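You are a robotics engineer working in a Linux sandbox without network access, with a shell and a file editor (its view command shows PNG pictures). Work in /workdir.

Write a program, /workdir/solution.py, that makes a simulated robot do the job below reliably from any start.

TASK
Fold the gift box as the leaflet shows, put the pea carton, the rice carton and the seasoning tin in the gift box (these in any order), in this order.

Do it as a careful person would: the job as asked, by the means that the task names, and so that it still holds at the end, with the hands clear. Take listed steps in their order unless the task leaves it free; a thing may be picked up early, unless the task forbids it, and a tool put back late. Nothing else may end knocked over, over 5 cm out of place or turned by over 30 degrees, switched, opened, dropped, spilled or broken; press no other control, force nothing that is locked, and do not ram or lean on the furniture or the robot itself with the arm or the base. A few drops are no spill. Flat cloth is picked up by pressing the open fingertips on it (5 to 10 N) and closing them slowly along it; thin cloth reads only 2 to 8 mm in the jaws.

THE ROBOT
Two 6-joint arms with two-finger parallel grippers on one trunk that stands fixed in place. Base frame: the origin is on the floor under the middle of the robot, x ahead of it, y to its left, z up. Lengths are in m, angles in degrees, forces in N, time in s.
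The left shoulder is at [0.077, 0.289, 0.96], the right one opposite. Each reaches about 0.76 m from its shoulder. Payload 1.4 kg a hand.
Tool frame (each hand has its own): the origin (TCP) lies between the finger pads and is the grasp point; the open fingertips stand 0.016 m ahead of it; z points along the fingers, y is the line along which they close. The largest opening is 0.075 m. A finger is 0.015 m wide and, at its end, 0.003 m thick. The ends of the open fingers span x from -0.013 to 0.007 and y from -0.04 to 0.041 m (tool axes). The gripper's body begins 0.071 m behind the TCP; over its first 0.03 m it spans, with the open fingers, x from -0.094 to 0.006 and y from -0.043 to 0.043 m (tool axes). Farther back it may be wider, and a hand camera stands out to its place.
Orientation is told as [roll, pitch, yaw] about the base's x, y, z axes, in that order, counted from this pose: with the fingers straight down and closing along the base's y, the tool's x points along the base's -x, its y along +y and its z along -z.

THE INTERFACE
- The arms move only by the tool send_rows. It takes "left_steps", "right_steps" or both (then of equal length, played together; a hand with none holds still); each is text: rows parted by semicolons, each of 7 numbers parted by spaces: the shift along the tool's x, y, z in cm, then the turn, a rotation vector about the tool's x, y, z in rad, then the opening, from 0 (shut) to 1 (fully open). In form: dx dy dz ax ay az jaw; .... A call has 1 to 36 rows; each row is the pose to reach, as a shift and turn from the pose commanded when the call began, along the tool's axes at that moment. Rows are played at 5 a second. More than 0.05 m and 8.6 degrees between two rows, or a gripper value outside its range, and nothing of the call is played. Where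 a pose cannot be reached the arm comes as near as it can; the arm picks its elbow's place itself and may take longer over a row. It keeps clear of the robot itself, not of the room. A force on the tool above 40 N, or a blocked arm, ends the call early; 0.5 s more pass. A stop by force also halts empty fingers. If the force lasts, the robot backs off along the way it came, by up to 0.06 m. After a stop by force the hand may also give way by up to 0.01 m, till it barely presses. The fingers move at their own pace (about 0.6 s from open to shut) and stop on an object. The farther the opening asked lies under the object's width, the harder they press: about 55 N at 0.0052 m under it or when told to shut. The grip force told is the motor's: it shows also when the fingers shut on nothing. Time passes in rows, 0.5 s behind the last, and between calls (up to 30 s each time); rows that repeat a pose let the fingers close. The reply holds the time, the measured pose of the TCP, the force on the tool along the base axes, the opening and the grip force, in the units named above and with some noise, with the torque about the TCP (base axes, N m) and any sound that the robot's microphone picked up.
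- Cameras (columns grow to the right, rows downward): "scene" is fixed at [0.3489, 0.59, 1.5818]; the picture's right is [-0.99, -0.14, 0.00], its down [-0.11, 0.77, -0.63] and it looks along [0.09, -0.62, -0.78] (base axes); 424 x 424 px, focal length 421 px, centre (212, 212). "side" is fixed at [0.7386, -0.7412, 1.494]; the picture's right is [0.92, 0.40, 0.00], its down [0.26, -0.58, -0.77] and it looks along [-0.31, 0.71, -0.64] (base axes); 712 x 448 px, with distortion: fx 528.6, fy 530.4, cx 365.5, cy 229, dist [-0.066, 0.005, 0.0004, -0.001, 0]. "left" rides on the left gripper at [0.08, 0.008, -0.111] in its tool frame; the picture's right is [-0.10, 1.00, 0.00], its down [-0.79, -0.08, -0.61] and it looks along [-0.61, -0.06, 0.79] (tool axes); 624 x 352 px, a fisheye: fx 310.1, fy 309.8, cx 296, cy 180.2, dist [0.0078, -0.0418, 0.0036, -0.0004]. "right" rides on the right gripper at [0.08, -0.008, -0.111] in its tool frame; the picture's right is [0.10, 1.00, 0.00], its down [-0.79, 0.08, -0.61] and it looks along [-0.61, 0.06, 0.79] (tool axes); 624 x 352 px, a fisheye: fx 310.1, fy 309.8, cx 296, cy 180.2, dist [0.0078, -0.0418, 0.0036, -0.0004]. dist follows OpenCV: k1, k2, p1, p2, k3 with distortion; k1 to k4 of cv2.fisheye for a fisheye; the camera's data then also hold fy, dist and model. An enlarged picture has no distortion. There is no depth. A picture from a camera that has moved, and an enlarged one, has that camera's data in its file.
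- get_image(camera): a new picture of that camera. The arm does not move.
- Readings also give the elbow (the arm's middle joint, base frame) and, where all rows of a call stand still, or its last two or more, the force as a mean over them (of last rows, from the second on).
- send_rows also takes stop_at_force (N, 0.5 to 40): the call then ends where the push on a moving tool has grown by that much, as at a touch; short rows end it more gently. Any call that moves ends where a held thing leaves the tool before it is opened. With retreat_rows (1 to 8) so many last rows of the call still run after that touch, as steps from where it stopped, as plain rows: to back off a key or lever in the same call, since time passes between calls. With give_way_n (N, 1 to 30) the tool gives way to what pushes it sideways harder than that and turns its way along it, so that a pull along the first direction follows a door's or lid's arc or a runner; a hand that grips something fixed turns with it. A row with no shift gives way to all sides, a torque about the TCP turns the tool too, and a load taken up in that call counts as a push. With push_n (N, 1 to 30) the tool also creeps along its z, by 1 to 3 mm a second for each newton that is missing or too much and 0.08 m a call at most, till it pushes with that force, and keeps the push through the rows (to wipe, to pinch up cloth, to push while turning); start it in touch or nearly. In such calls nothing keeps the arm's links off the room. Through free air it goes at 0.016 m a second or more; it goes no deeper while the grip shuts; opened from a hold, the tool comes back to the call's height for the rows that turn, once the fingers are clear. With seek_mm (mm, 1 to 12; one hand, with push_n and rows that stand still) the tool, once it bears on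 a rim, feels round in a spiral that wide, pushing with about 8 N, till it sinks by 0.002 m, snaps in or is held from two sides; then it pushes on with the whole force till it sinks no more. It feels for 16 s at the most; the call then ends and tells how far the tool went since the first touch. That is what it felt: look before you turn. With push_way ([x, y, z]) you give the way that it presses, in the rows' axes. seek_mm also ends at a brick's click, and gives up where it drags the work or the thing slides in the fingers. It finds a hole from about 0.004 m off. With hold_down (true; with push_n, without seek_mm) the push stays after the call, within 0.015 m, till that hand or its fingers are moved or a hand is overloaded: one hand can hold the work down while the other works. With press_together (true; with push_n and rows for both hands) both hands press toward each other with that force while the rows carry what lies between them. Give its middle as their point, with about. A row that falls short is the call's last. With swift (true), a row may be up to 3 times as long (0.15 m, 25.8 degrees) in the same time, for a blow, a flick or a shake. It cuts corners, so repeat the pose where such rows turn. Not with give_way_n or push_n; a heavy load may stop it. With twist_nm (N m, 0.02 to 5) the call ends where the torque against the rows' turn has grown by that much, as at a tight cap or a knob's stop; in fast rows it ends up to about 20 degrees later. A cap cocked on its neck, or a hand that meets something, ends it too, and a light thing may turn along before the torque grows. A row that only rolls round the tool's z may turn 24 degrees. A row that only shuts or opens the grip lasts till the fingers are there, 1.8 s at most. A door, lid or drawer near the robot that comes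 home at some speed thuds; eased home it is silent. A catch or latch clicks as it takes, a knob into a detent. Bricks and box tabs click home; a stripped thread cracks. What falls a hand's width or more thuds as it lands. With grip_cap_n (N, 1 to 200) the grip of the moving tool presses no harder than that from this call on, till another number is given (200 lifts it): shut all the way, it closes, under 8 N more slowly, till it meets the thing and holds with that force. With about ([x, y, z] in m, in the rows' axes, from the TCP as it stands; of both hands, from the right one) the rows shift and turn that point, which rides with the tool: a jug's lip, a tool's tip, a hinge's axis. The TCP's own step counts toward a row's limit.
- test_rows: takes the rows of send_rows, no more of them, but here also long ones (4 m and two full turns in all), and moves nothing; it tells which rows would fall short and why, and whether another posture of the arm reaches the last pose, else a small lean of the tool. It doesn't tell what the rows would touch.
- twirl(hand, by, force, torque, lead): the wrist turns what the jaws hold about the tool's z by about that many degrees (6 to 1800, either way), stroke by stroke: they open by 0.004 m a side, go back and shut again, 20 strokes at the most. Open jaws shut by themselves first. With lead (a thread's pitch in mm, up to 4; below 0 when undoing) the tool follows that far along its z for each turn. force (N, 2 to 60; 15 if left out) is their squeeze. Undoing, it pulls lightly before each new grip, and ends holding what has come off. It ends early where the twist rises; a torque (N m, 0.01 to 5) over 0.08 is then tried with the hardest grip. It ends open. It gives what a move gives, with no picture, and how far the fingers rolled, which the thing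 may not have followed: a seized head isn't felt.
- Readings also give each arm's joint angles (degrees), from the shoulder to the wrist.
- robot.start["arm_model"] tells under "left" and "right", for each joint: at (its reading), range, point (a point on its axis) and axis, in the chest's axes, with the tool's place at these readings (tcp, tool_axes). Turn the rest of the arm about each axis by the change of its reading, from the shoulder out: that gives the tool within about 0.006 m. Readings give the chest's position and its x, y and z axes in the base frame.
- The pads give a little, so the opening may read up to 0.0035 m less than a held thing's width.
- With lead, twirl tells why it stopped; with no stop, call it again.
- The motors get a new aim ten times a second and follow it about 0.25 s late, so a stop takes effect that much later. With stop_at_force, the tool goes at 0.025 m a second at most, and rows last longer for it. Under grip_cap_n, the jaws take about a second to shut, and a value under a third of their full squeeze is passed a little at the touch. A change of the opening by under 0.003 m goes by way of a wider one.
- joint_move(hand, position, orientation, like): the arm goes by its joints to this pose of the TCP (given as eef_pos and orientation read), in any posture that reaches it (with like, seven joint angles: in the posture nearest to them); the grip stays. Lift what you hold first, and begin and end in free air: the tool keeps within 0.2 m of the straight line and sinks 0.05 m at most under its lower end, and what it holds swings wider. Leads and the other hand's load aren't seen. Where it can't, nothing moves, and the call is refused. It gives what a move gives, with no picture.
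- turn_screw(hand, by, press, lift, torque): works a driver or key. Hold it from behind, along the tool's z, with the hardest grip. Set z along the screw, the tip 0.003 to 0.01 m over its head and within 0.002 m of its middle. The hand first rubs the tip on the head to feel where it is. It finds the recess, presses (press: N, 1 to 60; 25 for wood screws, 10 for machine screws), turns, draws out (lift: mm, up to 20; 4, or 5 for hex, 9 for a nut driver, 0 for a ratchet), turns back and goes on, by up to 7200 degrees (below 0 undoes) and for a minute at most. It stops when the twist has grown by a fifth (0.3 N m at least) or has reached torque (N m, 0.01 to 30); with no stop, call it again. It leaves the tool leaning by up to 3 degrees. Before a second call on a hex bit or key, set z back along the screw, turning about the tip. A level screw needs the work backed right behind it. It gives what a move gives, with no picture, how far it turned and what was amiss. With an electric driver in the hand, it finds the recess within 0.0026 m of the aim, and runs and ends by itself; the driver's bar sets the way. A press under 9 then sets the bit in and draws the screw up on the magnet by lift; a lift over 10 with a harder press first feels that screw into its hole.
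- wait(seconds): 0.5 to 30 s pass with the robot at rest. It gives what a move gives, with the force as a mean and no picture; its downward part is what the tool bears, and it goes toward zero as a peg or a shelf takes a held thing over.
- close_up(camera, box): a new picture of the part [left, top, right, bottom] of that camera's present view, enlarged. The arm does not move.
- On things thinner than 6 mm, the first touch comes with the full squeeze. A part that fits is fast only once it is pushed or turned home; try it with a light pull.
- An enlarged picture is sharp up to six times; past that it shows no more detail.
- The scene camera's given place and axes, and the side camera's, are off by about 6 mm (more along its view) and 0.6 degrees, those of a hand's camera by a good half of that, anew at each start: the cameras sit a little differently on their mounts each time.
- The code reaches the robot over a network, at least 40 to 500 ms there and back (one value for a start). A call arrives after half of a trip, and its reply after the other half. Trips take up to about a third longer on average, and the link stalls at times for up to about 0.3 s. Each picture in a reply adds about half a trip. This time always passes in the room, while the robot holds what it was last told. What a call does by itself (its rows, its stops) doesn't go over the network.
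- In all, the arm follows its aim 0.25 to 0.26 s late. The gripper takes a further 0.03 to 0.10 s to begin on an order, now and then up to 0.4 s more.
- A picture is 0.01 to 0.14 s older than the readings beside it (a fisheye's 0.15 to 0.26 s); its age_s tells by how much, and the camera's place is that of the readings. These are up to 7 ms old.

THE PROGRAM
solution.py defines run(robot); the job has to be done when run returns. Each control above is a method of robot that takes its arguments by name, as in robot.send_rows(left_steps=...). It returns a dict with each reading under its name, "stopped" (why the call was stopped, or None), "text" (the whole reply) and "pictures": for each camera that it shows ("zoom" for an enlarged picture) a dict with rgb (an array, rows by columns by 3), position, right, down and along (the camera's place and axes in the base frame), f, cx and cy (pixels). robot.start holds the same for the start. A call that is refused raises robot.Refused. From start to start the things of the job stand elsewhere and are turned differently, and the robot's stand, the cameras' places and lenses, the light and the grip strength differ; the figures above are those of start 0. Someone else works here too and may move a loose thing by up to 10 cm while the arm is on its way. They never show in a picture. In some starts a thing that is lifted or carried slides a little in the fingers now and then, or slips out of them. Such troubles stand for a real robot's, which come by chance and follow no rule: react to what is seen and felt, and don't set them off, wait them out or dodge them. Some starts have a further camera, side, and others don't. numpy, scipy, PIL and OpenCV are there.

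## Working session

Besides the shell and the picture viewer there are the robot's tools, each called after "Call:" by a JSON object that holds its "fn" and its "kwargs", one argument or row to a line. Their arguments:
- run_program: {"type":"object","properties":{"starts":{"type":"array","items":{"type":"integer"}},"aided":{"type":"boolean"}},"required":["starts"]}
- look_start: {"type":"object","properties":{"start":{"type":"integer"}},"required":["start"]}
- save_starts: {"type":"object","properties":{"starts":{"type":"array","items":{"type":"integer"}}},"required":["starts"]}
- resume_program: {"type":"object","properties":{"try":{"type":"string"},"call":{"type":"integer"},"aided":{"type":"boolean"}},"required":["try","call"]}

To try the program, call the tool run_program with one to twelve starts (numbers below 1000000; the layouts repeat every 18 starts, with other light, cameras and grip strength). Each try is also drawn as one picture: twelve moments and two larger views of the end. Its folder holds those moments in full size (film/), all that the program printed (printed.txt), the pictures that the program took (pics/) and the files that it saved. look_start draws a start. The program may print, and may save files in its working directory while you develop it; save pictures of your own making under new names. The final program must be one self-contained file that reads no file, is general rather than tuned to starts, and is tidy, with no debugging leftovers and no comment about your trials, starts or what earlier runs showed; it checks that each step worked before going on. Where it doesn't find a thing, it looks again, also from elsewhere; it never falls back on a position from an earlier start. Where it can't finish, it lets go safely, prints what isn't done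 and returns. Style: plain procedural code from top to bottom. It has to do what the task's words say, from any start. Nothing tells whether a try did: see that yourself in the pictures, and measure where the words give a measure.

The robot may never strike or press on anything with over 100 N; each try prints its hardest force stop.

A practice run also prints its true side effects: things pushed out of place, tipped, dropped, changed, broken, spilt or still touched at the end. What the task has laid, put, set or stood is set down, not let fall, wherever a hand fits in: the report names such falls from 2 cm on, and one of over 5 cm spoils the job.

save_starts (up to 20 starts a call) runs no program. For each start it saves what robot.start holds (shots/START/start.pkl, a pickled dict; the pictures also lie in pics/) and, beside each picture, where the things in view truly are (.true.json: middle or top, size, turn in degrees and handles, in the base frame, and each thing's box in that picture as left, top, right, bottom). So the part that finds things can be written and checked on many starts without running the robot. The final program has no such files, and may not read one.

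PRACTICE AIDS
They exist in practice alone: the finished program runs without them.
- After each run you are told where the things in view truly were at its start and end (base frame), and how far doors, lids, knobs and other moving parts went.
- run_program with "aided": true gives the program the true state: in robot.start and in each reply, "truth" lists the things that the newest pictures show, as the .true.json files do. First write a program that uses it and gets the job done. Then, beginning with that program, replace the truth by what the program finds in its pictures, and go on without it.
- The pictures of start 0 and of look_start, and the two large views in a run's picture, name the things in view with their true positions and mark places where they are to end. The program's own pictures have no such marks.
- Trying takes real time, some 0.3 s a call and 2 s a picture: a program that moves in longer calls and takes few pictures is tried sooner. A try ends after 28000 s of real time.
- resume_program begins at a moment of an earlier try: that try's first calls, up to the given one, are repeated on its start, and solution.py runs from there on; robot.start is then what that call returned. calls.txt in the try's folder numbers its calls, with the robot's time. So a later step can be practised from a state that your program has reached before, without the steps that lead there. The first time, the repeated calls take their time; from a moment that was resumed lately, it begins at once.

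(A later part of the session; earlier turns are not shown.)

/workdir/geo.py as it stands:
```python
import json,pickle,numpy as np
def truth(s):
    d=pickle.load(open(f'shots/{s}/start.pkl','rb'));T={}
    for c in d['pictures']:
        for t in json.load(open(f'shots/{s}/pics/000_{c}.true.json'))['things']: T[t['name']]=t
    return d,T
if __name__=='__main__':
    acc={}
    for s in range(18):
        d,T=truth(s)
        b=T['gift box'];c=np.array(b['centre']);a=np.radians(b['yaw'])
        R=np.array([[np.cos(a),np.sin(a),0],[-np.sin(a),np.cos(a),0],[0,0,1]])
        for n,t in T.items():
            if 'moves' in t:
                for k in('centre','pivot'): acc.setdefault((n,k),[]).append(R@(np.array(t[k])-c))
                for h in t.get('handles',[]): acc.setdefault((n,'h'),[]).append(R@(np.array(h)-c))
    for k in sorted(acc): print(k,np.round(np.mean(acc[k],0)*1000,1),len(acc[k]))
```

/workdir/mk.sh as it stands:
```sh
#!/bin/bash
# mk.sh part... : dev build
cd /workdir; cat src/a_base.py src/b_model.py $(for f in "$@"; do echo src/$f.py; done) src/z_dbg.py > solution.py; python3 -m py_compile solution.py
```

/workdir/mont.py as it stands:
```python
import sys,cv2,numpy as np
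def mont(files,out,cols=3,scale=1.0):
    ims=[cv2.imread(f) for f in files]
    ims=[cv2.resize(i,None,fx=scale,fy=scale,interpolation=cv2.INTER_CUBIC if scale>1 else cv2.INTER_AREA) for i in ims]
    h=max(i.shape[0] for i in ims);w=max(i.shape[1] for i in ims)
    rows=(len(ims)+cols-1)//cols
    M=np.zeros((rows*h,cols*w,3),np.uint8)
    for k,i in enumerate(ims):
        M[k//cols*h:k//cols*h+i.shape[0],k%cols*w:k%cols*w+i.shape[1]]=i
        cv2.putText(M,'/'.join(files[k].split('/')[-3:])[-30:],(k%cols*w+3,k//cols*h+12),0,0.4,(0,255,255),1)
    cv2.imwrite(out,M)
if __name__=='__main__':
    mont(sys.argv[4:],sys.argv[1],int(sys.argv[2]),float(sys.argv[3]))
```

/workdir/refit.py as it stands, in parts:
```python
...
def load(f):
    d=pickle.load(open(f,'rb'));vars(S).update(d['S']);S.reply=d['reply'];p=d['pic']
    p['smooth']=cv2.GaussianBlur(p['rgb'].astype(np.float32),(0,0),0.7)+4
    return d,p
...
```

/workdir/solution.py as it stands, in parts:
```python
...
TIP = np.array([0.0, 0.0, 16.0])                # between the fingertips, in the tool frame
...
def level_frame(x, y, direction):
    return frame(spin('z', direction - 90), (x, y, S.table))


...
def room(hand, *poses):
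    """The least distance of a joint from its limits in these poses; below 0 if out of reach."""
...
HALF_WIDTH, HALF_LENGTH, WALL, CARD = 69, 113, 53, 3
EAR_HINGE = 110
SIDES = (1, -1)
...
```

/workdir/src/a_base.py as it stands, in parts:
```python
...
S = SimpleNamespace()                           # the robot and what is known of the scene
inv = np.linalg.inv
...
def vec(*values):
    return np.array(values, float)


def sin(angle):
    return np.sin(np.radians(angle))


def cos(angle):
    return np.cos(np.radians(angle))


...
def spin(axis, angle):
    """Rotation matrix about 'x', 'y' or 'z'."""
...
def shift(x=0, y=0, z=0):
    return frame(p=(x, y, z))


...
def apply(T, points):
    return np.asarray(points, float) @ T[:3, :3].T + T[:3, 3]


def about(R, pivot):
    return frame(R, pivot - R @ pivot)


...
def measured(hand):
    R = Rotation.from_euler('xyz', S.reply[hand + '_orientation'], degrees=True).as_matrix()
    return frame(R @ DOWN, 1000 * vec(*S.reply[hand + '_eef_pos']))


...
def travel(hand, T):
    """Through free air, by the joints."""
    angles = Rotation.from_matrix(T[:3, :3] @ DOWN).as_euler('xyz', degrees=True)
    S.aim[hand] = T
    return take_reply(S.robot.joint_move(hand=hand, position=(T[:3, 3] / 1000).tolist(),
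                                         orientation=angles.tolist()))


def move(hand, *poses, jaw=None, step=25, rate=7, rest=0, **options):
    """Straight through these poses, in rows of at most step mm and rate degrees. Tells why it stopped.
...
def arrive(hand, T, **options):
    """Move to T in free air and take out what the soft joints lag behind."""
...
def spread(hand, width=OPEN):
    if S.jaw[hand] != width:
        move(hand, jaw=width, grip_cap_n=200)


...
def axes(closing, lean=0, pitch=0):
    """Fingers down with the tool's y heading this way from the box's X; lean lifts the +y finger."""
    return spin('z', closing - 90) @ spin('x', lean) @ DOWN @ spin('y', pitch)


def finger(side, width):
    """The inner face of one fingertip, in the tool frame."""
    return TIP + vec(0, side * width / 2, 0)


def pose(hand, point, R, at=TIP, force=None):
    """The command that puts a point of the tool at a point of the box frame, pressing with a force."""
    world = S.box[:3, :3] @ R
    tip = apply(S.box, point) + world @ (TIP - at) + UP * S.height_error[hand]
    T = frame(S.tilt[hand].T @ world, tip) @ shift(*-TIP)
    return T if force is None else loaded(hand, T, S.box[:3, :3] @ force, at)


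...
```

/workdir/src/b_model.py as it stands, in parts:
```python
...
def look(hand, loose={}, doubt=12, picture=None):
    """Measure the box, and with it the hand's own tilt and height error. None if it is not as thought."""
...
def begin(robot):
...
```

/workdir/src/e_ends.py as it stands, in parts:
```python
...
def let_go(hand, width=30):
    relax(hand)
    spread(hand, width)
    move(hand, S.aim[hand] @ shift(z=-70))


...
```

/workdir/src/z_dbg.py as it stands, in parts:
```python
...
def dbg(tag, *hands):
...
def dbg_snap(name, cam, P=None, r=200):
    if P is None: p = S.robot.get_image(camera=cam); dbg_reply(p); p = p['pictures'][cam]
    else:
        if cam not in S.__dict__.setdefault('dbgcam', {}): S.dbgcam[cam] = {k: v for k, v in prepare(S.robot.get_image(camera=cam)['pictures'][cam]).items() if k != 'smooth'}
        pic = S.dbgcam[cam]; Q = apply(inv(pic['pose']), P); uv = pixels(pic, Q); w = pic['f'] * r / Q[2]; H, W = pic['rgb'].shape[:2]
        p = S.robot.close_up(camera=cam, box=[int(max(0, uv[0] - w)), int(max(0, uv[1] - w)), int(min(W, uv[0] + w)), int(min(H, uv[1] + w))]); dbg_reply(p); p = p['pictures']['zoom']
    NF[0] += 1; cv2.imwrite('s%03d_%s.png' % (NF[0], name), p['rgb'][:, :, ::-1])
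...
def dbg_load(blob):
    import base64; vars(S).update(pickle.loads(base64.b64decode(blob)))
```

View /workdir/start0/pics/000_side.png

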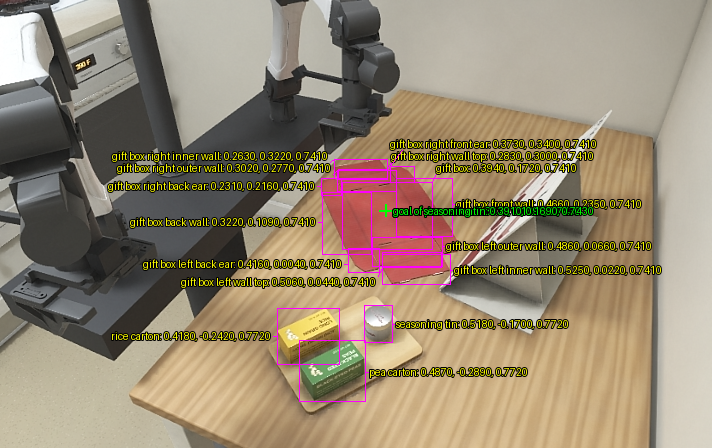

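```bash
cd /workdir && awk '$2>332 && $2<346' runs/027_start14/calls.txt; cat st.sh; ls runs/027_start14 | tr '\n' ' '; cat runs/027_start14/printed.txt | head; grep -n " r at" runs/027_start14/moves.txt | tail -12 | cut -c1-250; awk '$1>346 && $1<358' runs/027_start14/moves.txt | cut -c1-250
```

```text
218 332.7 s send_rows
219 335.7 s send_rows
220 336.8 s send_rows
221 338.1 s send_rows
222 339.0 s joint_move
223 339.2 s get_image
224 340.6 s send_rows
225 342.3 s send_rows
226 343.2 s send_rows
#!/bin/bash
# st.sh state.pkl -> src/state.py holding STATE
echo "STATE = '$(base64 -w0 $1)'" > /workdir/src/state.py
calls.txt film film.png fit001.pkl fit002.pkl fit003.pkl fit004.pkl fit005.pkl fit006.pkl fit007.pkl fit008.pkl fit009.pkl fit010.pkl fit011.pkl fit012.pkl fit013.pkl fit014.pkl fit015.pkl fit016.pkl fit017.pkl fit018.pkl fit019.pkl fit020.pkl fit021.pkl fit022.pkl fit024.pkl fit025.pkl fit026.pkl fit027.pkl fit028.pkl fit029.pkl fit030.pkl log.txt moves.txt pics printed.txt s032_roll.png s033_roll.png s034_roll.png s035_roll.png s036_roll.png s037_roll.png s038_roll.png s039_roll.png s040_roll.png solution.py state023.pkl state031.pkl 56: 93.8 r at [ 250.5 -350.   979.8] rpy [ 0.2 -0.1 -0.1] aim-at [ 0.1  0.2 -0.1] rot [ 0.  -0.   0.1] F [-0.3  0.1  0.1] M [0.04, -0.02, -0.02] o75.1 g0 q [-12.  -7. 111.  76.  90. -12.]
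168:291.3 r at [359.8   9.7 889.3] rpy [ 0.  -0.4 80.2] aim-at [ 2.8 -1.9  0.7] rot [-0.4  0.1 -0.2] F [-1.6 -0.6  0.2] M [0.02, 0.01, -0.02] o75.1 g0 q [ 49.  47.  58.  74.  90. -31.]
169:293.8 r at [393.7 101.4 837. ] rpy [ -0.4 -34.8  76.3] aim-at [-0.3 -1.7  1.4] rot [ 0.3  0.3 -0.1] F [2.  3.3 0.3] M [-0.06, -0.01, -0.02] o75.1 g0 q [ 47.  42.  84.  23.  74. -24.]
170:294.9 r at [397.2 119.1 806.5] rpy [  0.2 -34.9  76. ] aim-at [ 1.8  2.9 -0.8] rot [ 0.1 -0.2 -0.1] F [-1.4 -2.3 -0.1] M [-0.03, 0.02, 0.0] o49.9 g0 q [ 48.  48.  80.  20.  74. -23.]
171:296.1 r at [402.7 135.9 783.4] rpy [  0.2 -35.1  76. ] aim-at [ 0.4  2.8 -2.3] rot [-0.1 -0.1 -0.1] F [-2.5 -2.5  1.9] M [-0.05, 0.02, 0.01] o49.9 g0 q [ 49.  54.  75.  19.  75. -23.]
172:297.0 r at [403.3 138.5 780.9] rpy [  0.2 -35.2  76.1] aim-at [ 0.2  2.4 -1.6] rot [-0.3 -0.2 -0.3] F [-0.5 -0.6  0.7] M [0.0, 0.03, 0.02] o49.9 g0 q [ 49.  55.  74.  19.  75. -23.]
173:298.2 r at [403.2 141.4 781.9] rpy [  0.2 -35.4  76. ] aim-at [ 0.3 -0.5 -2.6] rot [-0.5 -0.2 -0.2] F [ 0.3  0.1 -0.7] M [-0.03, 0.06, 0.02] o2.0 g51 q [ 49.  55.  74.  19.  75. -22.]
174:301.1 r at [403.1 139.2 780.3] rpy [  0.1 -35.   75.9] aim-at [-23.9 -31.1 -43.1] rot [-7.6  5.5 -0.4] F [1.  0.4 7.8] M [-0.26, 0.06, 0.04] o2.0 g51 q [ 49.  55.  74.  19.  75. -22.]
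182:314.4 r at [401.9 139.8 780. ] rpy [  0.1 -35.   76.9] aim-at [-22.7 -31.7 -42.8] rot [-7.7  5.4 -1.4] F [ 1.5 -0.1  7.7] M [-0.06, 0.45, 0.44] o2.3 g52 q [ 49.  55.  74.  19.  74. -23.]
193:332.7 r at [400.3 139.8 779.6] rpy [  0.3 -35.1  77.6] aim-at [-21.1 -31.7 -42.4] rot [-7.9  5.2 -2.2] F [-0.8 -2.4  8.9] M [0.37, -0.08, 0.38] o2.3 g52 q [ 49.  55.  74.  20.  74. -24.]
195:335.7 r at [401.2 139.5 779.9] rpy [  0.3 -35.   77. ] aim-at [-22.  -31.4 -42.7] rot [-7.7  5.2 -1.6] F [ 0.3 -0.3  6.8] M [0.14, 0.03, 0.19] o2.0 g51 q [ 49.  55.  74.  19.  74. -23.]
206:358.0 r at [402.1 138.  779.6] rpy [  1.5 -34.9  74.3] aim-at [-22.9 -29.9 -42.4] rot [-7.8  4.4  0.5] F [ 0.8 -0.7  8. ] M [0.27, 0.28, -0.07] o2.3 g51 q [ 49.  55.  74.  19.  74. -21.]
353.5 l at [377.7 422.5 753.7] rpy [ -2.5  -3.4 -10.7] aim-at [-20.   -7.2 -39.9] rot [-1.4  3.  -0.3] F [ 1.9  1.3 24.2] M [-0.46, 0.29, 0.04] o72.8 g14 q [-19.  39. 107.  32.  86. -30.]
356.8 l at [369.2 382.2 760.2] rpy [31.  -6.6 -6.3] aim-at [-31.9 -21.8 -42.7] rot [-7.2  7.6 -2.8] F [-6.9  3.6 29.3] M [-1.72, -1.82, -0.11] o21.2 g0 q [  1.  33. 124.  13. 120.  -6.]
```

```bash
cd /workdir && python3 -c "
import pickle
s=pickle.load(open('shots/14/start.pkl','rb'))
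for h in ('left','right'): print(h, s['arm_model'][h]['range'], s['arm_model'][h]['at'], s['arm_model'][h]['point'],s['arm_model'][h]['axis'],s['arm_model'][h]['tcp'])
"; awk '$1>67 && $1<80' runs/027_start14/moves.txt | cut -c1-250; awk '$1>382 && $1<395' runs/027_start14/moves.txt | cut -c1-250; cat t6.py
```

```text
left [[-148.0, 173.0], [-88.0, 118.0], [0.0, 0.0], [2.0, 175.0], [-88.0, 88.0], [2.0, 178.0], [-118.0, 118.0]] [34.99, 22.52, 0.0, 83.41, 73.82, 89.69, 34.76] [[0.06, 0.3, -0.0409], [0.0764, 0.2885, 0.0], [0.0764, 0.2885, 0.0], [0.1592, 0.2305, 0.2439], [0.3657, 0.086, 0.2343], [0.3984, 0.0632, 0.1605], [0.366, 0.0856, 0.125]] [[0.0, 0.0, -1.0], [0.5734, 0.8192, 0.0], [0.0, 0.0, 0.0], [0.5734, 0.8192, 0.0], [0.5734, 0.8192, 0.0], [0.8192, -0.5734, 0.0044], [-0.0006, 0.0069, 1.0]] [0.3221, 0.0848, -0.006]
right [[-148.0, 173.0], [-88.0, 118.0], [0.0, 0.0], [2.0, 175.0], [-88.0, 88.0], [2.0, 178.0], [-118.0, 118.0]] [-41.84, 23.83, 0.0, 81.52, 74.1, 90.8, -41.67] [[0.06, -0.3, -0.0409], [0.0749, -0.3133, 0.0], [0.0749, -0.3133, 0.0], [0.1544, -0.3845, 0.2415], [0.3423, -0.5527, 0.2345], [0.3722, -0.5795, 0.1608], [0.3427, -0.5537, 0.1252]] [[0.0, 0.0, 1.0], [0.667, 0.745, 0.0], [0.0, 0.0, 0.0], [0.667, 0.745, 0.0], [0.667, 0.745, 0.0], [-0.745, 0.667, -0.0095], [-0.0022, -0.0167, -0.9999]] [0.2984, -0.5558, -0.0057]
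 68.0 l at [352.9 217.1 761.9] rpy [42.5 -1.3 10.8] aim-at [ 1.5  0.9 -0.1] rot [ 0.   0.  -0.3] F [ 1.5 -1.6 -0.8] M [0.0, 0.01, 0.02] o30.2 g0 q [ 28.  56.  86.  66. 123.  48.]
 70.1 l at [350.7 229.5 781.1] rpy [44.1 -1.   9.9] aim-at [ 2.2 -3.5 -2.6] rot [-1.5 -0.5  0.6] F [ 0.4 -0.9 -0.5] M [0.21, -0.03, 0.05] o2.0 g52 q [ 27.  53.  88.  68. 124.  46.]
 74.4 l at [347.6 305.6 781.2] rpy [-49.7  -3.6  10.8] aim-at [ -9.    0.1 -15.6] rot [ 1.6  1.7 -1.3] F [-0.7  1.5  6.4] M [0.2, -0.11, -0.02] o2.0 g52 q [-24.  40. 115.  37.  41. -21.]
 77.2 l at [353.7 246.7 795.8] rpy [ 9.5 -2.5 10.3] aim-at [-5.4  3.8 -3.9] rot [1.  1.4 0.2] F [-1.5  0.5  1.9] M [-0.01, -0.09, -0.02] o2.0 g52 q [ 12.  29. 113.  39. 100.  23.]
 77.2 r at [ 250.4 -350.   979.7] rpy [ 0.2 -0.1 -0.1] aim-at [-0.4  0.   0.3] rot [-0.2  0.1  0.1] F [ 0.7  0.2 -0.4] M [-0.02, 0.02, -0.02] o75.1 g0 q [-12.  -7. 111.  76.  90. -12.]
 78.4 l at [351.  248.4 793.4] rpy [10.1 -1.6 10.3] aim-at [-2.7  2.1 -1.5] rot [0.5 0.4 0.2] F [-1.4  0.8 -0.5] M [-0.06, -0.01, 0.02] o40.0 g0 q [ 12.  29. 113.  40. 100.  23.]
 79.7 l at [348.7 238.9 849.5] rpy [10.3 -1.1 10.1] aim-at [ 2.6 -1.1  2.9] rot [-0.1 -0.5  0.2] F [-2.   1.4 -0.3] M [-0.02, -0.01, -0.03] o40.0 g0 q [ 14.  23. 108.  52. 100.  24.]
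383.6 l at [369.5 366.6 862. ] rpy [ -0.3  -5.4 -12.8] aim-at [1.1 0.8 1.9] rot [-0.1 -0.4 -0.1] F [ 0.  -0.2  0. ] M [-0.02, 0.0, -0.01] o0.0 g38 q [-10.  19. 109.  47.  88. -23.]
384.9 l at [396.7 470.5 818.8] rpy [-25.5  -5.  -12.8] aim-at [ 0.4  0.4 -1.4] rot [-0.5 -0.  -0. ] F [-3.1 -2.2  0.3] M [0.03, -0.01, 0.07] o0.0 g38 q [-31.  52.  70.  73.  69. -48.]
386.4 l at [397.  469.7 765.8] rpy [-25.4  -5.2 -13. ] aim-at [-0.8 -2.7 -2.4] rot [-0.5  0.2  0.2] F [-0.1 -0.7  0. ] M [-0.03, 0.02, -0.02] o0.0 g38 q [-31.  57.  73.  65.  69. -48.]
387.2 l at [396.2 468.  763.5] rpy [-25.8  -5.3 -12.7] aim-at [-0.7 -3.2 -2.1] rot [-0.5  0.4  0. ] F [-2.3 -1.7 -0.3] M [0.04, -0.05, -0.05] o0.0 g38 q [-31.  57.  74.  64.  68. -48.]
389.7 l at [392.5 446.9 801.7] rpy [-22.8  -6.1 -13.1] aim-at [ -5.1 -18.3   3.7] rot [-2.8  1.7  0. ] F [ 0.5  4.4 -0.1] M [0.04, -0.02, 0.03] o0.0 g38 q [-29.  47.  82.  62.  69. -45.]
393.6 l at [366.8 341.5 840.4] rpy [-26.   -4.7 -12.7] aim-at [ 0.5 -1.2  1.6] rot [-0.1 -0.4 -0.1] F [1.2 1.1 2.1] M [0.0, 0.04, -0.04] o0.0 g38 q [-17.  32. 100.  58.  65. -32.]
import sys,os,time;sys.path.insert(0,'/workdir')
from geo import truth
import warnings;warnings.simplefilter('ignore')
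import solution as m,pickle,numpy as np
for s in range(18):
    d,T=truth(s)
    class R: start=d
    m.begin(R);b=T['gift box'];row=[];t=time.time()
    for cams in(['scene'],['side'],['left'],['scene','left']):
        B=m.search_box([m.prepare(d['pictures'][c]) for c in cams])
        row.append(None if B is None else np.r_[B[:2,3]-1000*np.array(b['centre'][:2]),m.wrap(m.heading(B)-b['yaw'],180)].round().astype(int).tolist())
    print(s,row,round(time.time()-t,1))
```

```bash
cd /workdir && ./st.sh runs/027_start14/state031.pkl && cat > src/x2.py <<'EOF'


def run(robot):
    begin(robot); dbg_load(STATE)
    S.angles.update({('wall', -1): 78, ('wall', 1): 90, ('top', 1): 0, ('inner', 1): 0})
    S.jaw['left'] = 25; S.aim['left'] = measured('left')
    look('left', {('wall', 1): 3, ('wall', -1): 3})
    hand = 'left'
    lead = lambda y, z, lean, width: pose(hand, vec(0, y, z), axes(90, -lean), finger(-1, width))
    spread(hand, 0)
    travel(hand, lead(250, 50, 45, 0))
    arrive(hand, lead(245, 6, 45, 0), step=15)
    dbg('behind', hand, 'right')
    down, held = measured('right'), S.aim['right']
    move('right', down, shift(z=32) @ down, step=10)
    dbg('lifted', hand, 'right'); dbg_snap('lift', 'side', apply(S.box, (0, 130, 30)), 150)
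    move(hand, lead(200, 6, 45, 0), step=10)
    dbg('under', hand, 'right')
    move('right', down, held, step=10)
    dbg('lowered', hand, 'right')
    for p in [(170, 18, 45, 0), (150, 30, 35, 0), (130, 38, 20, 0), (114, 40, 10, 0), (112, 58, 10, 0), (104, 72, 15, 0), (95, 74, 20, 0), (86, 72, 20, 0),
              (84, 68, 25, 55), (82, 55, 20, 55), (82, 40, 10, 50), (88, 28, 0, 38), (98, 22, 0, 20), (109.5, 20, 0, 0)]:
        move(hand, lead(*p), jaw=p[3], step=8)
        dbg('roll %s' % (np.array(p),), hand)
        if p[0] in (114, 86, 82, 109.5): dbg_snap('roll', 'side', apply(S.box, (0, 110, 50)), 130)
    move(hand, rest=3)
    dbg('squeezed', hand)
    let_go(hand, 50)
    dbg('rolled', hand); dbg_snap('roll', 'side', apply(S.box, (0, 110, 50)), 130)
EOF
./mk.sh c_drag d_walls e_ends state x2
```

```text
(no output)
```

Call:
{"fn": "resume_program", "kwargs": {
  "try": "027_start14",
  "call": 222,
  "aided": true
}}

```text
start 14: the program crashed; ended at 341 s after 3 calls; force stops 1, the hardest at 40 N; side effects: gift back is still touched; picture: runs/028_start14/film.png
truly, at the start (base frame, m): gift box middle [0.41, 0.142, 0.741], turned -94.0 degrees; pea carton middle [0.53, -0.313, 0.772], turned -153.0 degrees; gift box inside top [0.414, 0.142, 0.743], turned -94.0 degrees; rice carton middle [0.492, -0.238, 0.772], turned -153.0 degrees; seasoning tin middle [0.615, -0.223, 0.772], turned 117.0 degrees; gift box front wall middle [0.314, 0.149, 0.741], turned to 0.0 degrees (shut 90.0, open 0.0); gift box right front ear middle [0.306, 0.008, 0.741], turned to 0.0 degrees (shut 90.0, open 0.0); gift box right outer wall middle [0.401, 0.003, 0.741], turned to 0.0 degrees (shut 90.0, open 0.0); gift box right wall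 top middle [0.399, -0.027, 0.741], turned to 0.0 degrees (shut 90.0, open 0.0); gift box right inner wall middle [0.397, -0.056, 0.741], turned to 0.0 degrees (shut 90.0, open 0.0); gift box back wall middle [0.505, 0.136, 0.741], turned to 0.0 degrees (shut 90.0, open 0.0); gift box right back ear middle [0.495, -0.004, 0.741], turned to 0.0 degrees (shut 90.0, open 0.0); gift box left front ear middle [0.325, 0.289, 0.741], turned to 0.0 degrees (shut 90.0, open 0.0); gift box left outer wall middle [0.419, 0.282, 0.741], turned to 0.0 degrees (shut 90.0, open 0.0); gift box left wall top middle [0.421, 0.312, 0.741], turned to 0.0 degrees (shut 90.0, open 0.0); gift box left back ear middle [0.513, 0.277, 0.741], turned to 0.0 degrees (shut 90.0, open 0.0)
truly, at the end (base frame, m): gift box middle [0.349, 0.23, 0.742], turned -101.0 degrees; pea carton middle [0.53, -0.313, 0.772], turned -153.0 degrees; gift box inside top [0.352, 0.229, 0.743], turned -101.0 degrees; rice carton middle [0.492, -0.238, 0.772], turned -153.0 degrees; seasoning tin middle [0.615, -0.223, 0.772], turned 117.0 degrees; gift box right back ear middle [0.389, 0.079, 0.767], turned to -1.0 degrees (shut 90.0, open 0.0); gift box back wall middle [0.416, 0.217, 0.768], turned to 90.4 degrees (shut 90.0, open 0.0); gift box right outer wall middle [0.322, 0.093, 0.742], turned to 0.4 degrees (shut 90.0, open 0.0); gift box left front ear middle [0.327, 0.349, 0.773], turned to 84.6 degrees (shut 90.0, open 0.0); gift box left back ear middle [0.409, 0.336, 0.767], turned to 79.0 degrees (shut 90.0, open 0.0); gift box right wall top middle [0.316, 0.064, 0.742], turned to -0.0 degrees (shut 90.0, open 0.0); gift box left outer wall middle [0.376, 0.368, 0.742], turned to 0.1 degrees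 (shut 90.0, open 0.0); gift box left wall top middle [0.381, 0.397, 0.742], turned to -0.0 degrees (shut 90.0, open 0.0); gift box right inner wall middle [0.31, 0.035, 0.742], turned to 0.0 degrees (shut 90.0, open 0.0); gift box left inner wall middle [0.387, 0.426, 0.742], turned to -0.0 degrees (shut 90.0, open 0.0); gift box right front ear middle [0.248, 0.107, 0.766], turned to -1.1 degrees (shut 90.0, open 0.0)
truly, parts that move: gift box front wall turns from 90 (shut) to 0 (open) degrees: 0 at the start, 0 to 134.4 on the way, 78.1 at the end; gift box right front ear turns from 90 (shut) to 0 (open) degrees: 0 at the start, -1.4 to 0.2 on the way, -1.1 at the end; gift box right outer wall turns from 90 (shut) to 0 (open) degrees: 0 at the start, -0.2 to 1.7 on the way, 0.4 at the end; gift box right wall top turns from 90 (shut) to 0 (open) degrees: 0 at the start, -0.1 to 0 on the way, -0 at the end; gift box right inner wall turns from 90 (shut) to 0 (open) degrees: 0 at the start, 0 to 0 on the way, 0 at the end; gift box back wall turns from 90 (shut) to 0 (open) degrees: 0 at the start, 0 to 137.8 on the way, 90.4 at the end; gift box right back ear turns from 90 (shut) to 0 (open) degrees: 0 at the start, -2.8 to 0.4 on the way, -1 at the end; gift box left front ear turns from 90 (shut) to 0 (open) degrees: 0 at the start, -1.4 to 161.1 on the way, 84.6 at the end
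Traceback (most recent call last):
  File "solution.py", line 820, in run
    travel(hand, lead(250, 50, 45, 0))
    ~~~~~~^^^^^^^^^^^^^^^^^^^^^^^^^^^^
  File "solution.py", line 172, in travel
    return take_reply(S.robot.joint_move(hand=hand, position=(T[:3, 3] / 1000).tolist(),
                      ~~~~~~~~~~~~~~~~~~^^^^^^^^^^^^^^^^^^^^^^^^^^^^^^^^^^^^^^^^^^^^^^^^
Refused: it found no way there; nothing moved
```

```bash
cd /workdir && cat runs/028_start14/log.txt | cut -c1-250; cat > t8.py <<'EOF'
import sys,pickle,numpy as np,warnings;warnings.simplefilter('ignore')
sys.path.insert(0,'/workdir')
from solution import *
d=pickle.load(open('shots/14/start.pkl','rb'))
class R: start=d
begin(R)
lead = lambda y, z, lean, width,x=0,pitch=0: pose('left', vec(x, y, z), axes(90, -lean,pitch), finger(-1, width))
for bx,by,h in [(349,230,79),(340,225,90),(340,225,100),(320,230,100),(340,230,110),(300,230,80)]:
    S.box=level_frame(bx,by,h)
    out=[]
    for lean in (35,40,45):
        out.append([round(room('left',lead(250,50,lean,0))),round(room('left',lead(245,6,lean,0)))])
    ears=[]
    for s in SIDES:
        hinge, at = vec(s * HALF_WIDTH, EAR_HINGE, 31), TIP - vec(s * 42, 0, 0)
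        ears.append([round(room('left',pose('left',hinge,axes(90-90*s+s*a),at))) for a in (0,160)])
    print(bx,by,h,out,'ears',ears,'hold',[round(room('right',pose('right',vec(69,-70,z),axes(180,0,-35)))) for z in (28,100)], apply(S.box,(69,113,0)).round(), apply(S.box,(-69,174,0)).round())
EOF
python3 t8.py
```

```text
 339 fit1 151/3 d[ 5.8  2.1 -2.5  0.3  1.9  2.4] sd[1.7 1.3 1.7] w+ 90~1(90) w- 79~1()
349 230 79 [[-4, 4], [-14, -6], [-50, -50]] ears [[14, 47], [47, 38]] hold [63, 56] [438. 328. 740.] [314. 414. 740.]
340 225 90 [[13, 20], [7, 14], [1, 7]] ears [[23, 51], [35, 35]] hold [58, 46] [409. 338. 740.] [271. 399. 740.]
340 225 100 [[23, 31], [18, 25], [13, 20]] ears [[30, 46], [26, 35]] hold [40, 25] [388. 348. 740.] [242. 384. 740.]
320 230 100 [[23, 31], [18, 25], [13, 20]] ears [[29, 48], [23, 30]] hold [49, 35] [368. 353. 740.] [222. 389. 740.]
340 230 110 [[31, 39], [26, 34], [22, 29]] ears [[38, 39], [19, 34]] hold [-50, -50] [366. 360. 740.] [216. 370. 740.]
300 230 80 [[7, 14], [1, 7], [-7, 0]] ears [[14, 53], [36, 27]] hold [69, 62] [388. 329. 740.] [262. 413. 740.]
```

```bash
cd /workdir && cat >> t8.py <<'EOF'
S.box=level_frame(349,230,79)
for pitch in (-20,-10,10,20): print(pitch,[round(room('left',lead(250,50,45,0,0,pitch))),round(room('left',lead(245,6,45,0,0,pitch))),round(room('left',lead(110,20,0,0,0,pitch)))], lead(245,6,45,0,0,pitch)[:3,2].round(2))
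EOF
python3 t8.py | tail -4
```

```text
-20 [6, 13, 40] [ 0.2 -0.7 -0.7]
-10 [-8, 0, 52] [ 0.  -0.7 -0.7]
10 [-50, -50, 39] [-0.3 -0.7 -0.7]
20 [-50, -50, 26] [-0.5 -0.6 -0.7]
```

```bash
cd /workdir && sed -i 's/axes(90, -lean), finger(-1, width))/axes(90, -lean, -max(0, lean - 25)), finger(-1, width))/' src/x2.py && ./mk.sh c_drag d_walls e_ends state x2
```

```text
(no output)
```

Call:
{"fn": "resume_program", "kwargs": {
  "try": "027_start14",
  "call": 222,
  "aided": true
}}

```text
start 14: the program ran to its end; ended at 376 s after 34 calls; force stops 1, the hardest at 40 N; side effects: gift back is still touched; picture: runs/029_start14/film.png
truly, at the start (base frame, m): gift box middle [0.41, 0.142, 0.741], turned -94.0 degrees; pea carton middle [0.53, -0.313, 0.772], turned -153.0 degrees; gift box inside top [0.414, 0.142, 0.743], turned -94.0 degrees; rice carton middle [0.492, -0.238, 0.772], turned -153.0 degrees; seasoning tin middle [0.615, -0.223, 0.772], turned 117.0 degrees; gift box front wall middle [0.314, 0.149, 0.741], turned to 0.0 degrees (shut 90.0, open 0.0); gift box right front ear middle [0.306, 0.008, 0.741], turned to 0.0 degrees (shut 90.0, open 0.0); gift box right outer wall middle [0.401, 0.003, 0.741], turned to 0.0 degrees (shut 90.0, open 0.0); gift box right wall top middle [0.399, -0.027, 0.741], turned to 0.0 degrees (shut 90.0, open 0.0); gift box right inner wall middle [0.397, -0.056, 0.741], turned to 0.0 degrees (shut 90.0, open 0.0); gift box back wall middle [0.505, 0.136, 0.741], turned to 0.0 degrees (shut 90.0, open 0.0); gift box right back ear middle [0.495, -0.004, 0.741], turned to 0.0 degrees (shut 90.0, open 0.0); gift box left front ear middle [0.325, 0.289, 0.741], turned to 0.0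 degrees (shut 90.0, open 0.0); gift box left outer wall middle [0.419, 0.282, 0.741], turned to 0.0 degrees (shut 90.0, open 0.0); gift box left wall top middle [0.421, 0.312, 0.741], turned to 0.0 degrees (shut 90.0, open 0.0); gift box left back ear middle [0.513, 0.277, 0.741], turned to 0.0 degrees (shut 90.0, open 0.0)
truly, at the end (base frame, m): gift box middle [0.352, 0.224, 0.741], turned -102.0 degrees; pea carton middle [0.53, -0.313, 0.772], turned -153.0 degrees; gift box inside top [0.356, 0.224, 0.743], turned -102.0 degrees; rice carton middle [0.492, -0.238, 0.772], turned -153.0 degrees; seasoning tin middle [0.615, -0.223, 0.772], turned 117.0 degrees; gift box right back ear middle [0.392, 0.072, 0.767], turned to -1.0 degrees (shut 90.0, open 0.0); gift box left front ear middle [0.332, 0.344, 0.773], turned to 84.6 degrees (shut 90.0, open 0.0); gift box back wall middle [0.42, 0.21, 0.768], turned to 89.9 degrees (shut 90.0, open 0.0); gift box left back ear middle [0.414, 0.33, 0.767], turned to 79.1 degrees (shut 90.0, open 0.0); gift box left outer wall middle [0.381, 0.361, 0.742], turned to 1.0 degrees (shut 90.0, open 0.0); gift box left inner wall middle [0.39, 0.403, 0.767], turned to 67.1 degrees (shut 90.0, open 0.0); gift box right outer wall middle [0.324, 0.087, 0.742], turned to 0.4 degrees (shut 90.0, open 0.0); gift box left wall top middle [0.387, 0.391, 0.743], turned to 1.7 degrees (shut 90.0, open 0.0); gift box right wall top middle [0.317, 0.058, 0.742], turned to -0.0 degrees (shut 90.0, open 0.0); gift box front wall middle [0.279, 0.24, 0.768], turned to 77.6 degrees (shut 90.0, open 0.0); gift box right inner wall middle [0.311, 0.029, 0.742], turned to 0.0 degrees (shut 90.0, open 0.0)
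truly, parts that move: gift box front wall turns from 90 (shut) to 0 (open) degrees: 0 at the start, 0 to 77.8 on the way, 77.6 at the end; gift box right front ear turns from 90 (shut) to 0 (open) degrees: 0 at the start, -1.1 to 0 on the way, -1 at the end; gift box right outer wall turns from 90 (shut) to 0 (open) degrees: 0 at the start, 0 to 0.4 on the way, 0.4 at the end; gift box right wall top turns from 90 (shut) to 0 (open) degrees: 0 at the start, 0 to 0 on the way, -0 at the end; gift box right inner wall turns from 90 (shut) to 0 (open) degrees: 0 at the start, 0 to 0 on the way, 0 at the end; gift box back wall turns from 90 (shut) to 0 (open) degrees: 0 at the start, 0 to 90.4 on the way, 89.9 at the end; gift box right back ear turns from 90 (shut) to 0 (open) degrees: 0 at the start, -1 to 0 on the way, -1 at the end; gift box left front ear turns from 90 (shut) to 0 (open) degrees: 0 at the start, 0 to 87.1 on the way, 84.6 at the end
```

```bash
cd /workdir && d=$(ls -d runs/* | tail -1) && cat $d/log.txt | cut -c1-290 && python3 mont.py v/m.png 4 0.6 $d/s0*.png
```

```text
 339 fit1 155/1 d[ 6.1  2.6 -3.3  0.2  1.8  2.4] sd[1.8 1.4 1.7] w+ 90~1(90) w- 79~1()
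 344 behind | l tip [ -0.5 244.8   5.3] lean -44.9 F [0. 3. 2.] o0.0 g39 | r tip [ 68.2 -73.5  26.9] lean 0.3 F [1. 1. 8.] o2.0 g51 | box [349, 230, 742] h79 t0 e-+=85 e++=79 w+=90
 347 lifted | l tip [ -0.4 244.6   5.3] lean -44.8 F [1. 1. 1.] o0.0 g39 | r tip [ 67.3 -74.5  51.5] lean 0.7 F [ 1. -0. -0.] o2.0 g52 | box [348, 227, 753] h79 t8 e-+=84 e++=79 w+=82
   !! ['stopped in row 5 (left hand): the force on the tool passed its limit at 40 N (the readings are from after the stop); the commanded']
 349 under | l tip [  0.  227.1   9.4] lean -45.1 F [ 2.  2. -1.] o0.0 g0 | r tip [ 67.1 -79.2  48.8] lean 1.1 F [0. 0. 0.] o2.0 g52 | box [347, 223, 752] h78 t6 e-+=84 e++=79 w+=84
 351 lowered | l tip [  1.4 230.9   6.4] lean -44.0 F [-0. -0.  1.] o0.0 g0 | r tip [ 68.3 -74.6  26.9] lean 0.6 F [-1. -3.  8.] o2.0 g52 | box [350, 228, 742] h78 t0 e-+=84 e++=79 E+=2 w+=90
 353 roll [170  18  45   0] | l tip [  2.9 226.5   7.1] lean -32.7 F [-3. 12.  4.] o0.0 g0 | box [350, 228, 742] h79 t0 e-+=84 e++=79 E+=2 w+=90
 355 roll [150  30  35   0] | l tip [  6.5 219.5  12.4] lean -20.0 F [-4. 11.  1.] o0.0 g0 | box [352, 224, 742] h78 t0 e-+=84 e++=79 E+=3 i+=4 t+=4 w+=90
 356 roll [130  38  20   0] | l tip [  7.4 194.8  41.8] lean -5.9 F [-2.  9. 10.] o0.0 g0 | box [352, 223, 741] h78 t0 e-+=84 e++=79 i+=49 t+=10 w+=90
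 358 roll [114  40  10   0] | l tip [  6.3 128.6  35.2] lean -6.7 F [-1.  0.  1.] o0.0 g0 | box [352, 223, 741] h78 t0 e-+=84 e++=79 E+=6 i+=132 t+=11 w+=90
 359 roll [112  58  10   0] | l tip [ -3.  115.2  50.2] lean -8.7 F [ 0.  1. -1.] o0.0 g0 | box [352, 224, 741] h78 t0 e-+=84 e++=79 i+=67 t+=2 w-=78 w+=90
 360 roll [104  72  15   0] | l tip [ -1.4 105.1  64.1] lean -13.9 F [-1. -1. -1.] o0.0 g0 | box [352, 224, 741] h78 t0 e-+=84 e++=79 i+=67 t+=2 w-=78 w+=90
 361 roll [95 74 20  0] | l tip [ 0.1 97.7 69.6] lean -18.5 F [-1. -1. -1.] o0.0 g0 | box [352, 224, 741] h78 t0 e-+=84 e++=79 i+=67 t+=2 w-=78 w+=90
 362 roll [86 72 20  0] | l tip [-1.4 89.3 65.7] lean -18.6 F [1. 1. 1.] o0.0 g0 | box [352, 224, 741] h78 t0 e-+=84 e++=79 i+=67 t+=2 w-=78 w+=90
 364 roll [84 68 25 55] | l tip [ -0.4 110.5  51.5] lean -23.7 F [-2. -1.  0.] o55.1 g0 | box [352, 224, 741] h78 t0 e-+=84 e++=79 i+=67 t+=2 w-=78 w+=90
 365 roll [82 55 20 55] | l tip [ -1.4 109.6  38.3] lean -19.7 F [ 1. -0. -0.] o55.1 g0 | box [352, 224, 741] h78 t0 e-+=84 e++=79 i+=67 t+=2 w-=78 w+=90
 366 roll [82 40 10 50] | l tip [ -0.  108.9  28.9] lean -9.4 F [3. 2. 0.] o49.9 g0 | box [352, 224, 741] h78 t0 e-+=84 e++=79 i+=67 t+=2 w-=78 w+=90
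 367 roll [88 28  0 38] | l tip [ -0.1 109.3  21. ] lean 0.6 F [1. 1. 1.] o38.0 g0 | box [352, 224, 741] h78 t0 e-+=84 e++=79 i+=67 t+=2 w-=78 w+=90
 369 roll [98 22  0 20] | l tip [  0.5 109.9  17.6] lean 0.7 F [-1. -0.  1.] o20.0 g0 | box [352, 224, 741] h78 t0 e-+=84 e++=79 i+=67 t+=2 w-=78 w+=90
 370 roll [109.5  20.    0.    0. ] | l tip [  0.1 108.5  17.1] lean 0.0 F [ 0. -2.  3.] o2.3 g52 | box [352, 224, 741] h78 t0 e-+=87 e++=87 i+=67 t+=2 w-=78 w+=90
 372 squeezed | l tip [  0.1 108.3  17.1] lean -0.1 F [-1. -2.  3.] o2.3 g52 | box [352, 224, 741] h78 t0 e-+=87 e++=87 i+=67 t+=2 w-=78 w+=90
 375 rolled | l tip [ -7.1 108.8  77.5] lean 0.3 F [-1.  0. -1.] o49.9 g0 | box [352, 224, 741] h78 t0 e-+=85 e++=79 i+=67 t+=2 w-=78 w+=90
```

View /workdir/v/m.png

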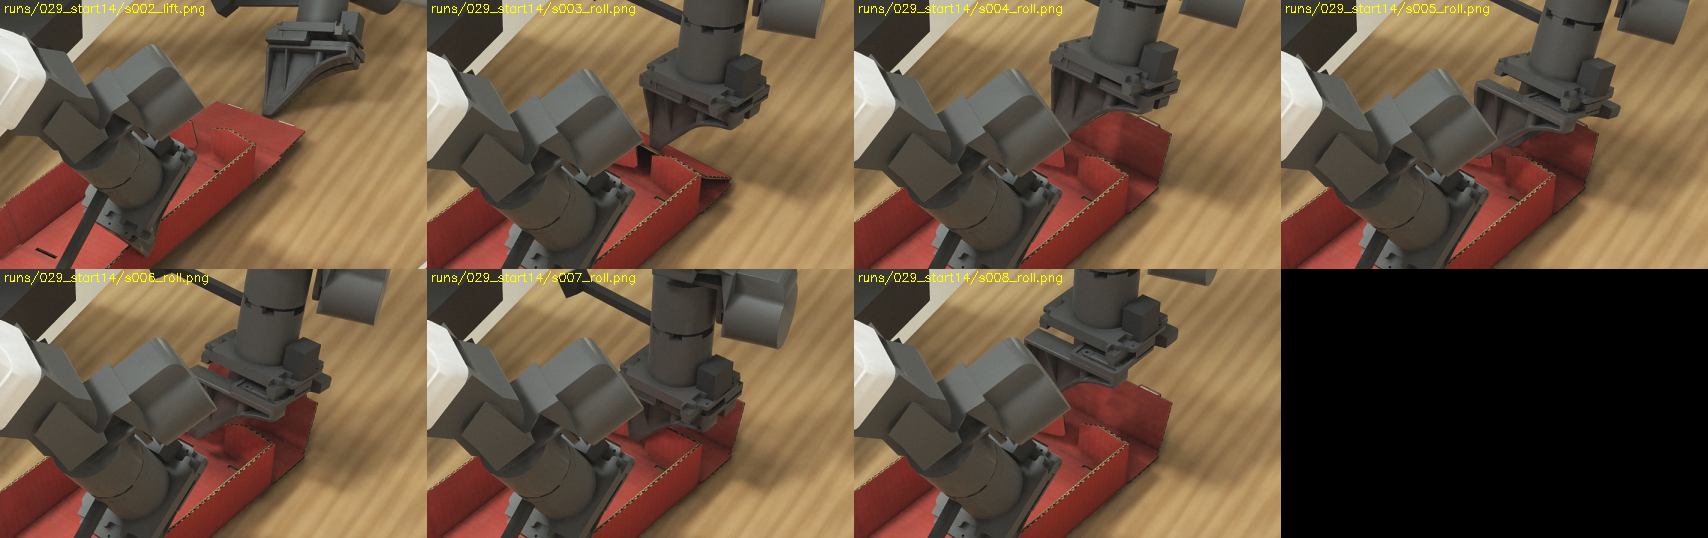

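```bash
cd /workdir && cut -c1-230 runs/029_start14/moves.txt | head -16
```

```text
340.5 l at [365.3 367.4 871.1] rpy [  0.   -4.3 -10.9] aim-at [-0.5 -0.4  0.3] rot [ 0.2 -0.  -0.1] F [-1.3 -0.3  0. ] M [0.05, -0.02, 0.01] o0.0 g39 q [-10.  18. 108.  50.  88. -21.]
340.5 r at [401.3 139.3 780. ] rpy [  0.4 -35.   76.5] aim-at [-22.1 -31.2 -42.8] rot [-7.7  5.2 -1.2] F [0.4 0.1 8.4] M [0.05, 0.05, 0.1] o2.0 g51 q [ 49.  55.  74.  19.  74. -23.]
341.9 l at [389.3 491.1 800.1] rpy [-48.8 -16.4   4.6] aim-at [ 1.6 -0.6 -0.5] rot [-0.1 -0.4 -0.1] F [-2.2 -2.8 -0.1] M [0.06, -0.01, 0.03] o0.0 g39 q [-44.  64.  61.  82.  46. -58.]
343.1 l at [390.3 489.1 758.6] rpy [-48.6 -16.8   4.4] aim-at [-0.3 -3.5 -3. ] rot [-0.4 -0.   0.1] F [-1.   0.9  0.4] M [0.02, 0.01, 0.01] o0.0 g39 q [-44.  68.  62.  76.  45. -58.]
344.0 l at [389.6 485.5 754.9] rpy [-48.8 -16.6   4.4] aim-at [ 0.2 -2.7 -1.7] rot [-0.4 -0.2  0.2] F [0.8 2.4 2. ] M [0.05, 0.02, -0.05] o0.0 g39 q [-43.  68.  64.  75.  45. -58.]
346.6 r at [400.3 138.5 804.7] rpy [  0.9 -34.7  76.1] aim-at [1.  0.8 7.3] rot [ 0.2 -0.5  0. ] F [ 0.8 -0.6 -0.4] M [0.09, 0.0, 0.03] o2.0 g52 q [ 49.  52.  72.  24.  74. -23.]
348.6 l at [386.6 468.  758.9] rpy [-49.2 -17.2   5.2] aim-at [ -4.7 -26.6  -3.3] rot [ 0.2  0.4 -0.6] F [ 2.   1.7 -0.9] M [-0.07, 0.01, -0.03] o0.0 g0 q [-42.  64.  72.  70.  44. -56.]
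348.6 r at [399.3 134.1 802.1] rpy [  1.3 -33.9  75.7] aim-at [2.  5.2 9.9] rot [ 0.9 -1.   0.2] F [0.2 0.1 0.1] M [0.06, 0.03, 0.04] o2.0 g52 q [ 49.  52.  73.  24.  74. -23.]
351.0 l at [388.6 471.3 756.1] rpy [-48.2 -17.9   4.8] aim-at [-2.  -3.3  2.8] rot [-1.   0.6  0.1] F [-0.2 -0.1  1. ] M [0.03, 0.0, -0.01] o0.0 g0 q [-42.  64.  72.  69.  44. -56.]
351.0 r at [401.2 138.3 780.1] rpy [  0.7 -34.6  76. ] aim-at [-22.  -30.2 -42.9] rot [-7.4  4.9 -0.8] F [-1.2 -3.   7.6] M [0.41, -0.09, 0.12] o2.0 g52 q [ 49.  55.  74.  20.  75. -23.]
353.3 l at [388.5 464.7 758.4] rpy [-37.1 -22.7   0.2] aim-at [-12.1 -52.8   9.2] rot [-11.4   5.4   0.3] F [-0.9 12.6  3.7] M [0.04, 0.02, -0.05] o0.0 g0 q [-40.  52.  89.  50.  49. -52.]
354.8 l at [392.7 454.1 766.2] rpy [-22.  -15.7  -9. ] aim-at [-17.7 -63.9  15.9] rot [-14.1   6.1   1.1] F [-2.2 11.8  1.3] M [0.05, -0.04, -0.04] o0.0 g0 q [-32.  45.  95.  44.  64. -45.]
354.8 r at [402.9 134.  780.2] rpy [  0.9 -34.1  75.4] aim-at [-23.7 -25.9 -43. ] rot [-6.9  4.6 -0.4] F [-1.3 -6.4 11. ] M [0.7, -0.14, 0.24] o2.3 g52 q [ 49.  55.  74.  21.  75. -23.]
356.2 l at [391.2 425.3 797.2] rpy [ -7.1  -5.2 -12.3] aim-at [-17.8 -58.7  -4.8] rot [-13.5   4.7   0.8] F [-0.5  9.   9.7] M [0.16, -0.03, -0.06] o0.0 g0 q [-21.  36. 100.  44.  81. -34.]
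357.5 l at [378.2 360.6 790.5] rpy [ -8.   -4.7 -11.1] aim-at [ -8.2 -12.4   4.7] rot [-3.   2.1  0.5] F [-1.1  0.7  1.1] M [-0.01, 0.0, -0.04] o0.0 g0 q [-12.  32. 109.  38.  81. -24.]
358.9 l at [367.3 349.6 805.5] rpy [-10.   -2.8 -10.9] aim-at [ 2.3 -3.3  7.7] rot [-1.4 -0.2  0.4] F [ 0.3  0.6 -0.6] M [0.06, 0.01, -0.01] o0.0 g0 q [-12.  30. 109.  42.  80. -23.]
```

```bash
cd /workdir && cat > src/x2.py <<'EOF'


def run(robot):
    begin(robot); dbg_load(STATE)
    S.angles.update({('wall', -1): 78, ('wall', 1): 90, ('top', 1): 0, ('inner', 1): 0})
    S.jaw['left'] = 25; S.aim['left'] = measured('left')
    look('left', {('wall', 1): 3, ('wall', -1): 3})
    hand = 'left'
    lead = lambda y, z, lean, width: pose(hand, vec(0, y, z), axes(90, -lean, -max(0, lean - 25)), finger(-1, width))
    spread(hand, 0)
    travel(hand, lead(255, 50, 42, 0))
    move(hand, lead(250, 12, 42, 0), step=15)
    dbg('behind', hand, 'right')
    down, held = measured('right'), S.aim['right']
    up = S.box @ shift(z=42) @ about(spin('x', 3) @ spin('y', 18), vec(HALF_WIDTH, -70, 0)) @ inv(S.box) @ down
    move('right', down, up, step=12)
    dbg('lifted', hand, 'right'); dbg_snap('lift', 'side', apply(S.box, (0, 130, 30)), 150)
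    move(hand, lead(200, 12, 42, 0), step=12)
    dbg('under', hand, 'right')
    move('right', down, held, step=12)
    dbg('lowered', hand, 'right')
    arc = [(113 + r * cos(a), r * sin(a), lean, 0) for a, r, lean in ((20, 80, 42), (35, 74, 40), (50, 70, 35), (70, 70, 25), (90, 70, 15))]
    for p in arc + [(103, 73, 15, 0), (93, 74, 20, 0), (84, 72, 20, 0),
              (82, 68, 25, 55), (80, 55, 20, 55), (80, 40, 10, 50), (88, 28, 0, 38), (98, 22, 0, 20), (109.5, 20, 0, 0)]:
        move(hand, lead(*p), jaw=p[3], step=8)
        dbg('roll %s' % (np.array(p),), hand)
        if p[0] in (84, 80, 109.5): dbg_snap('roll', 'side', apply(S.box, (0, 110, 50)), 130)
    move(hand, rest=3)
    dbg('squeezed', hand)
    let_go(hand, 50)
    dbg('rolled', hand); dbg_snap('roll', 'side', apply(S.box, (0, 110, 50)), 130)
EOF
./mk.sh c_drag d_walls e_ends state x2
cat > last.sh <<'EOF'
#!/bin/bash
# last.sh [width] : log of the newest run and a montage of its snapshots
cd /workdir; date; d=$(ls -d runs/* | tail -1); echo $d; cut -c1-${1:-260} $d/log.txt
ls $d/s0*.png >/dev/null 2>&1 && python3 mont.py v/m.png 4 0.5 $d/s0*.png
EOF
chmod +x last.sh
```

```text
(no output)
```

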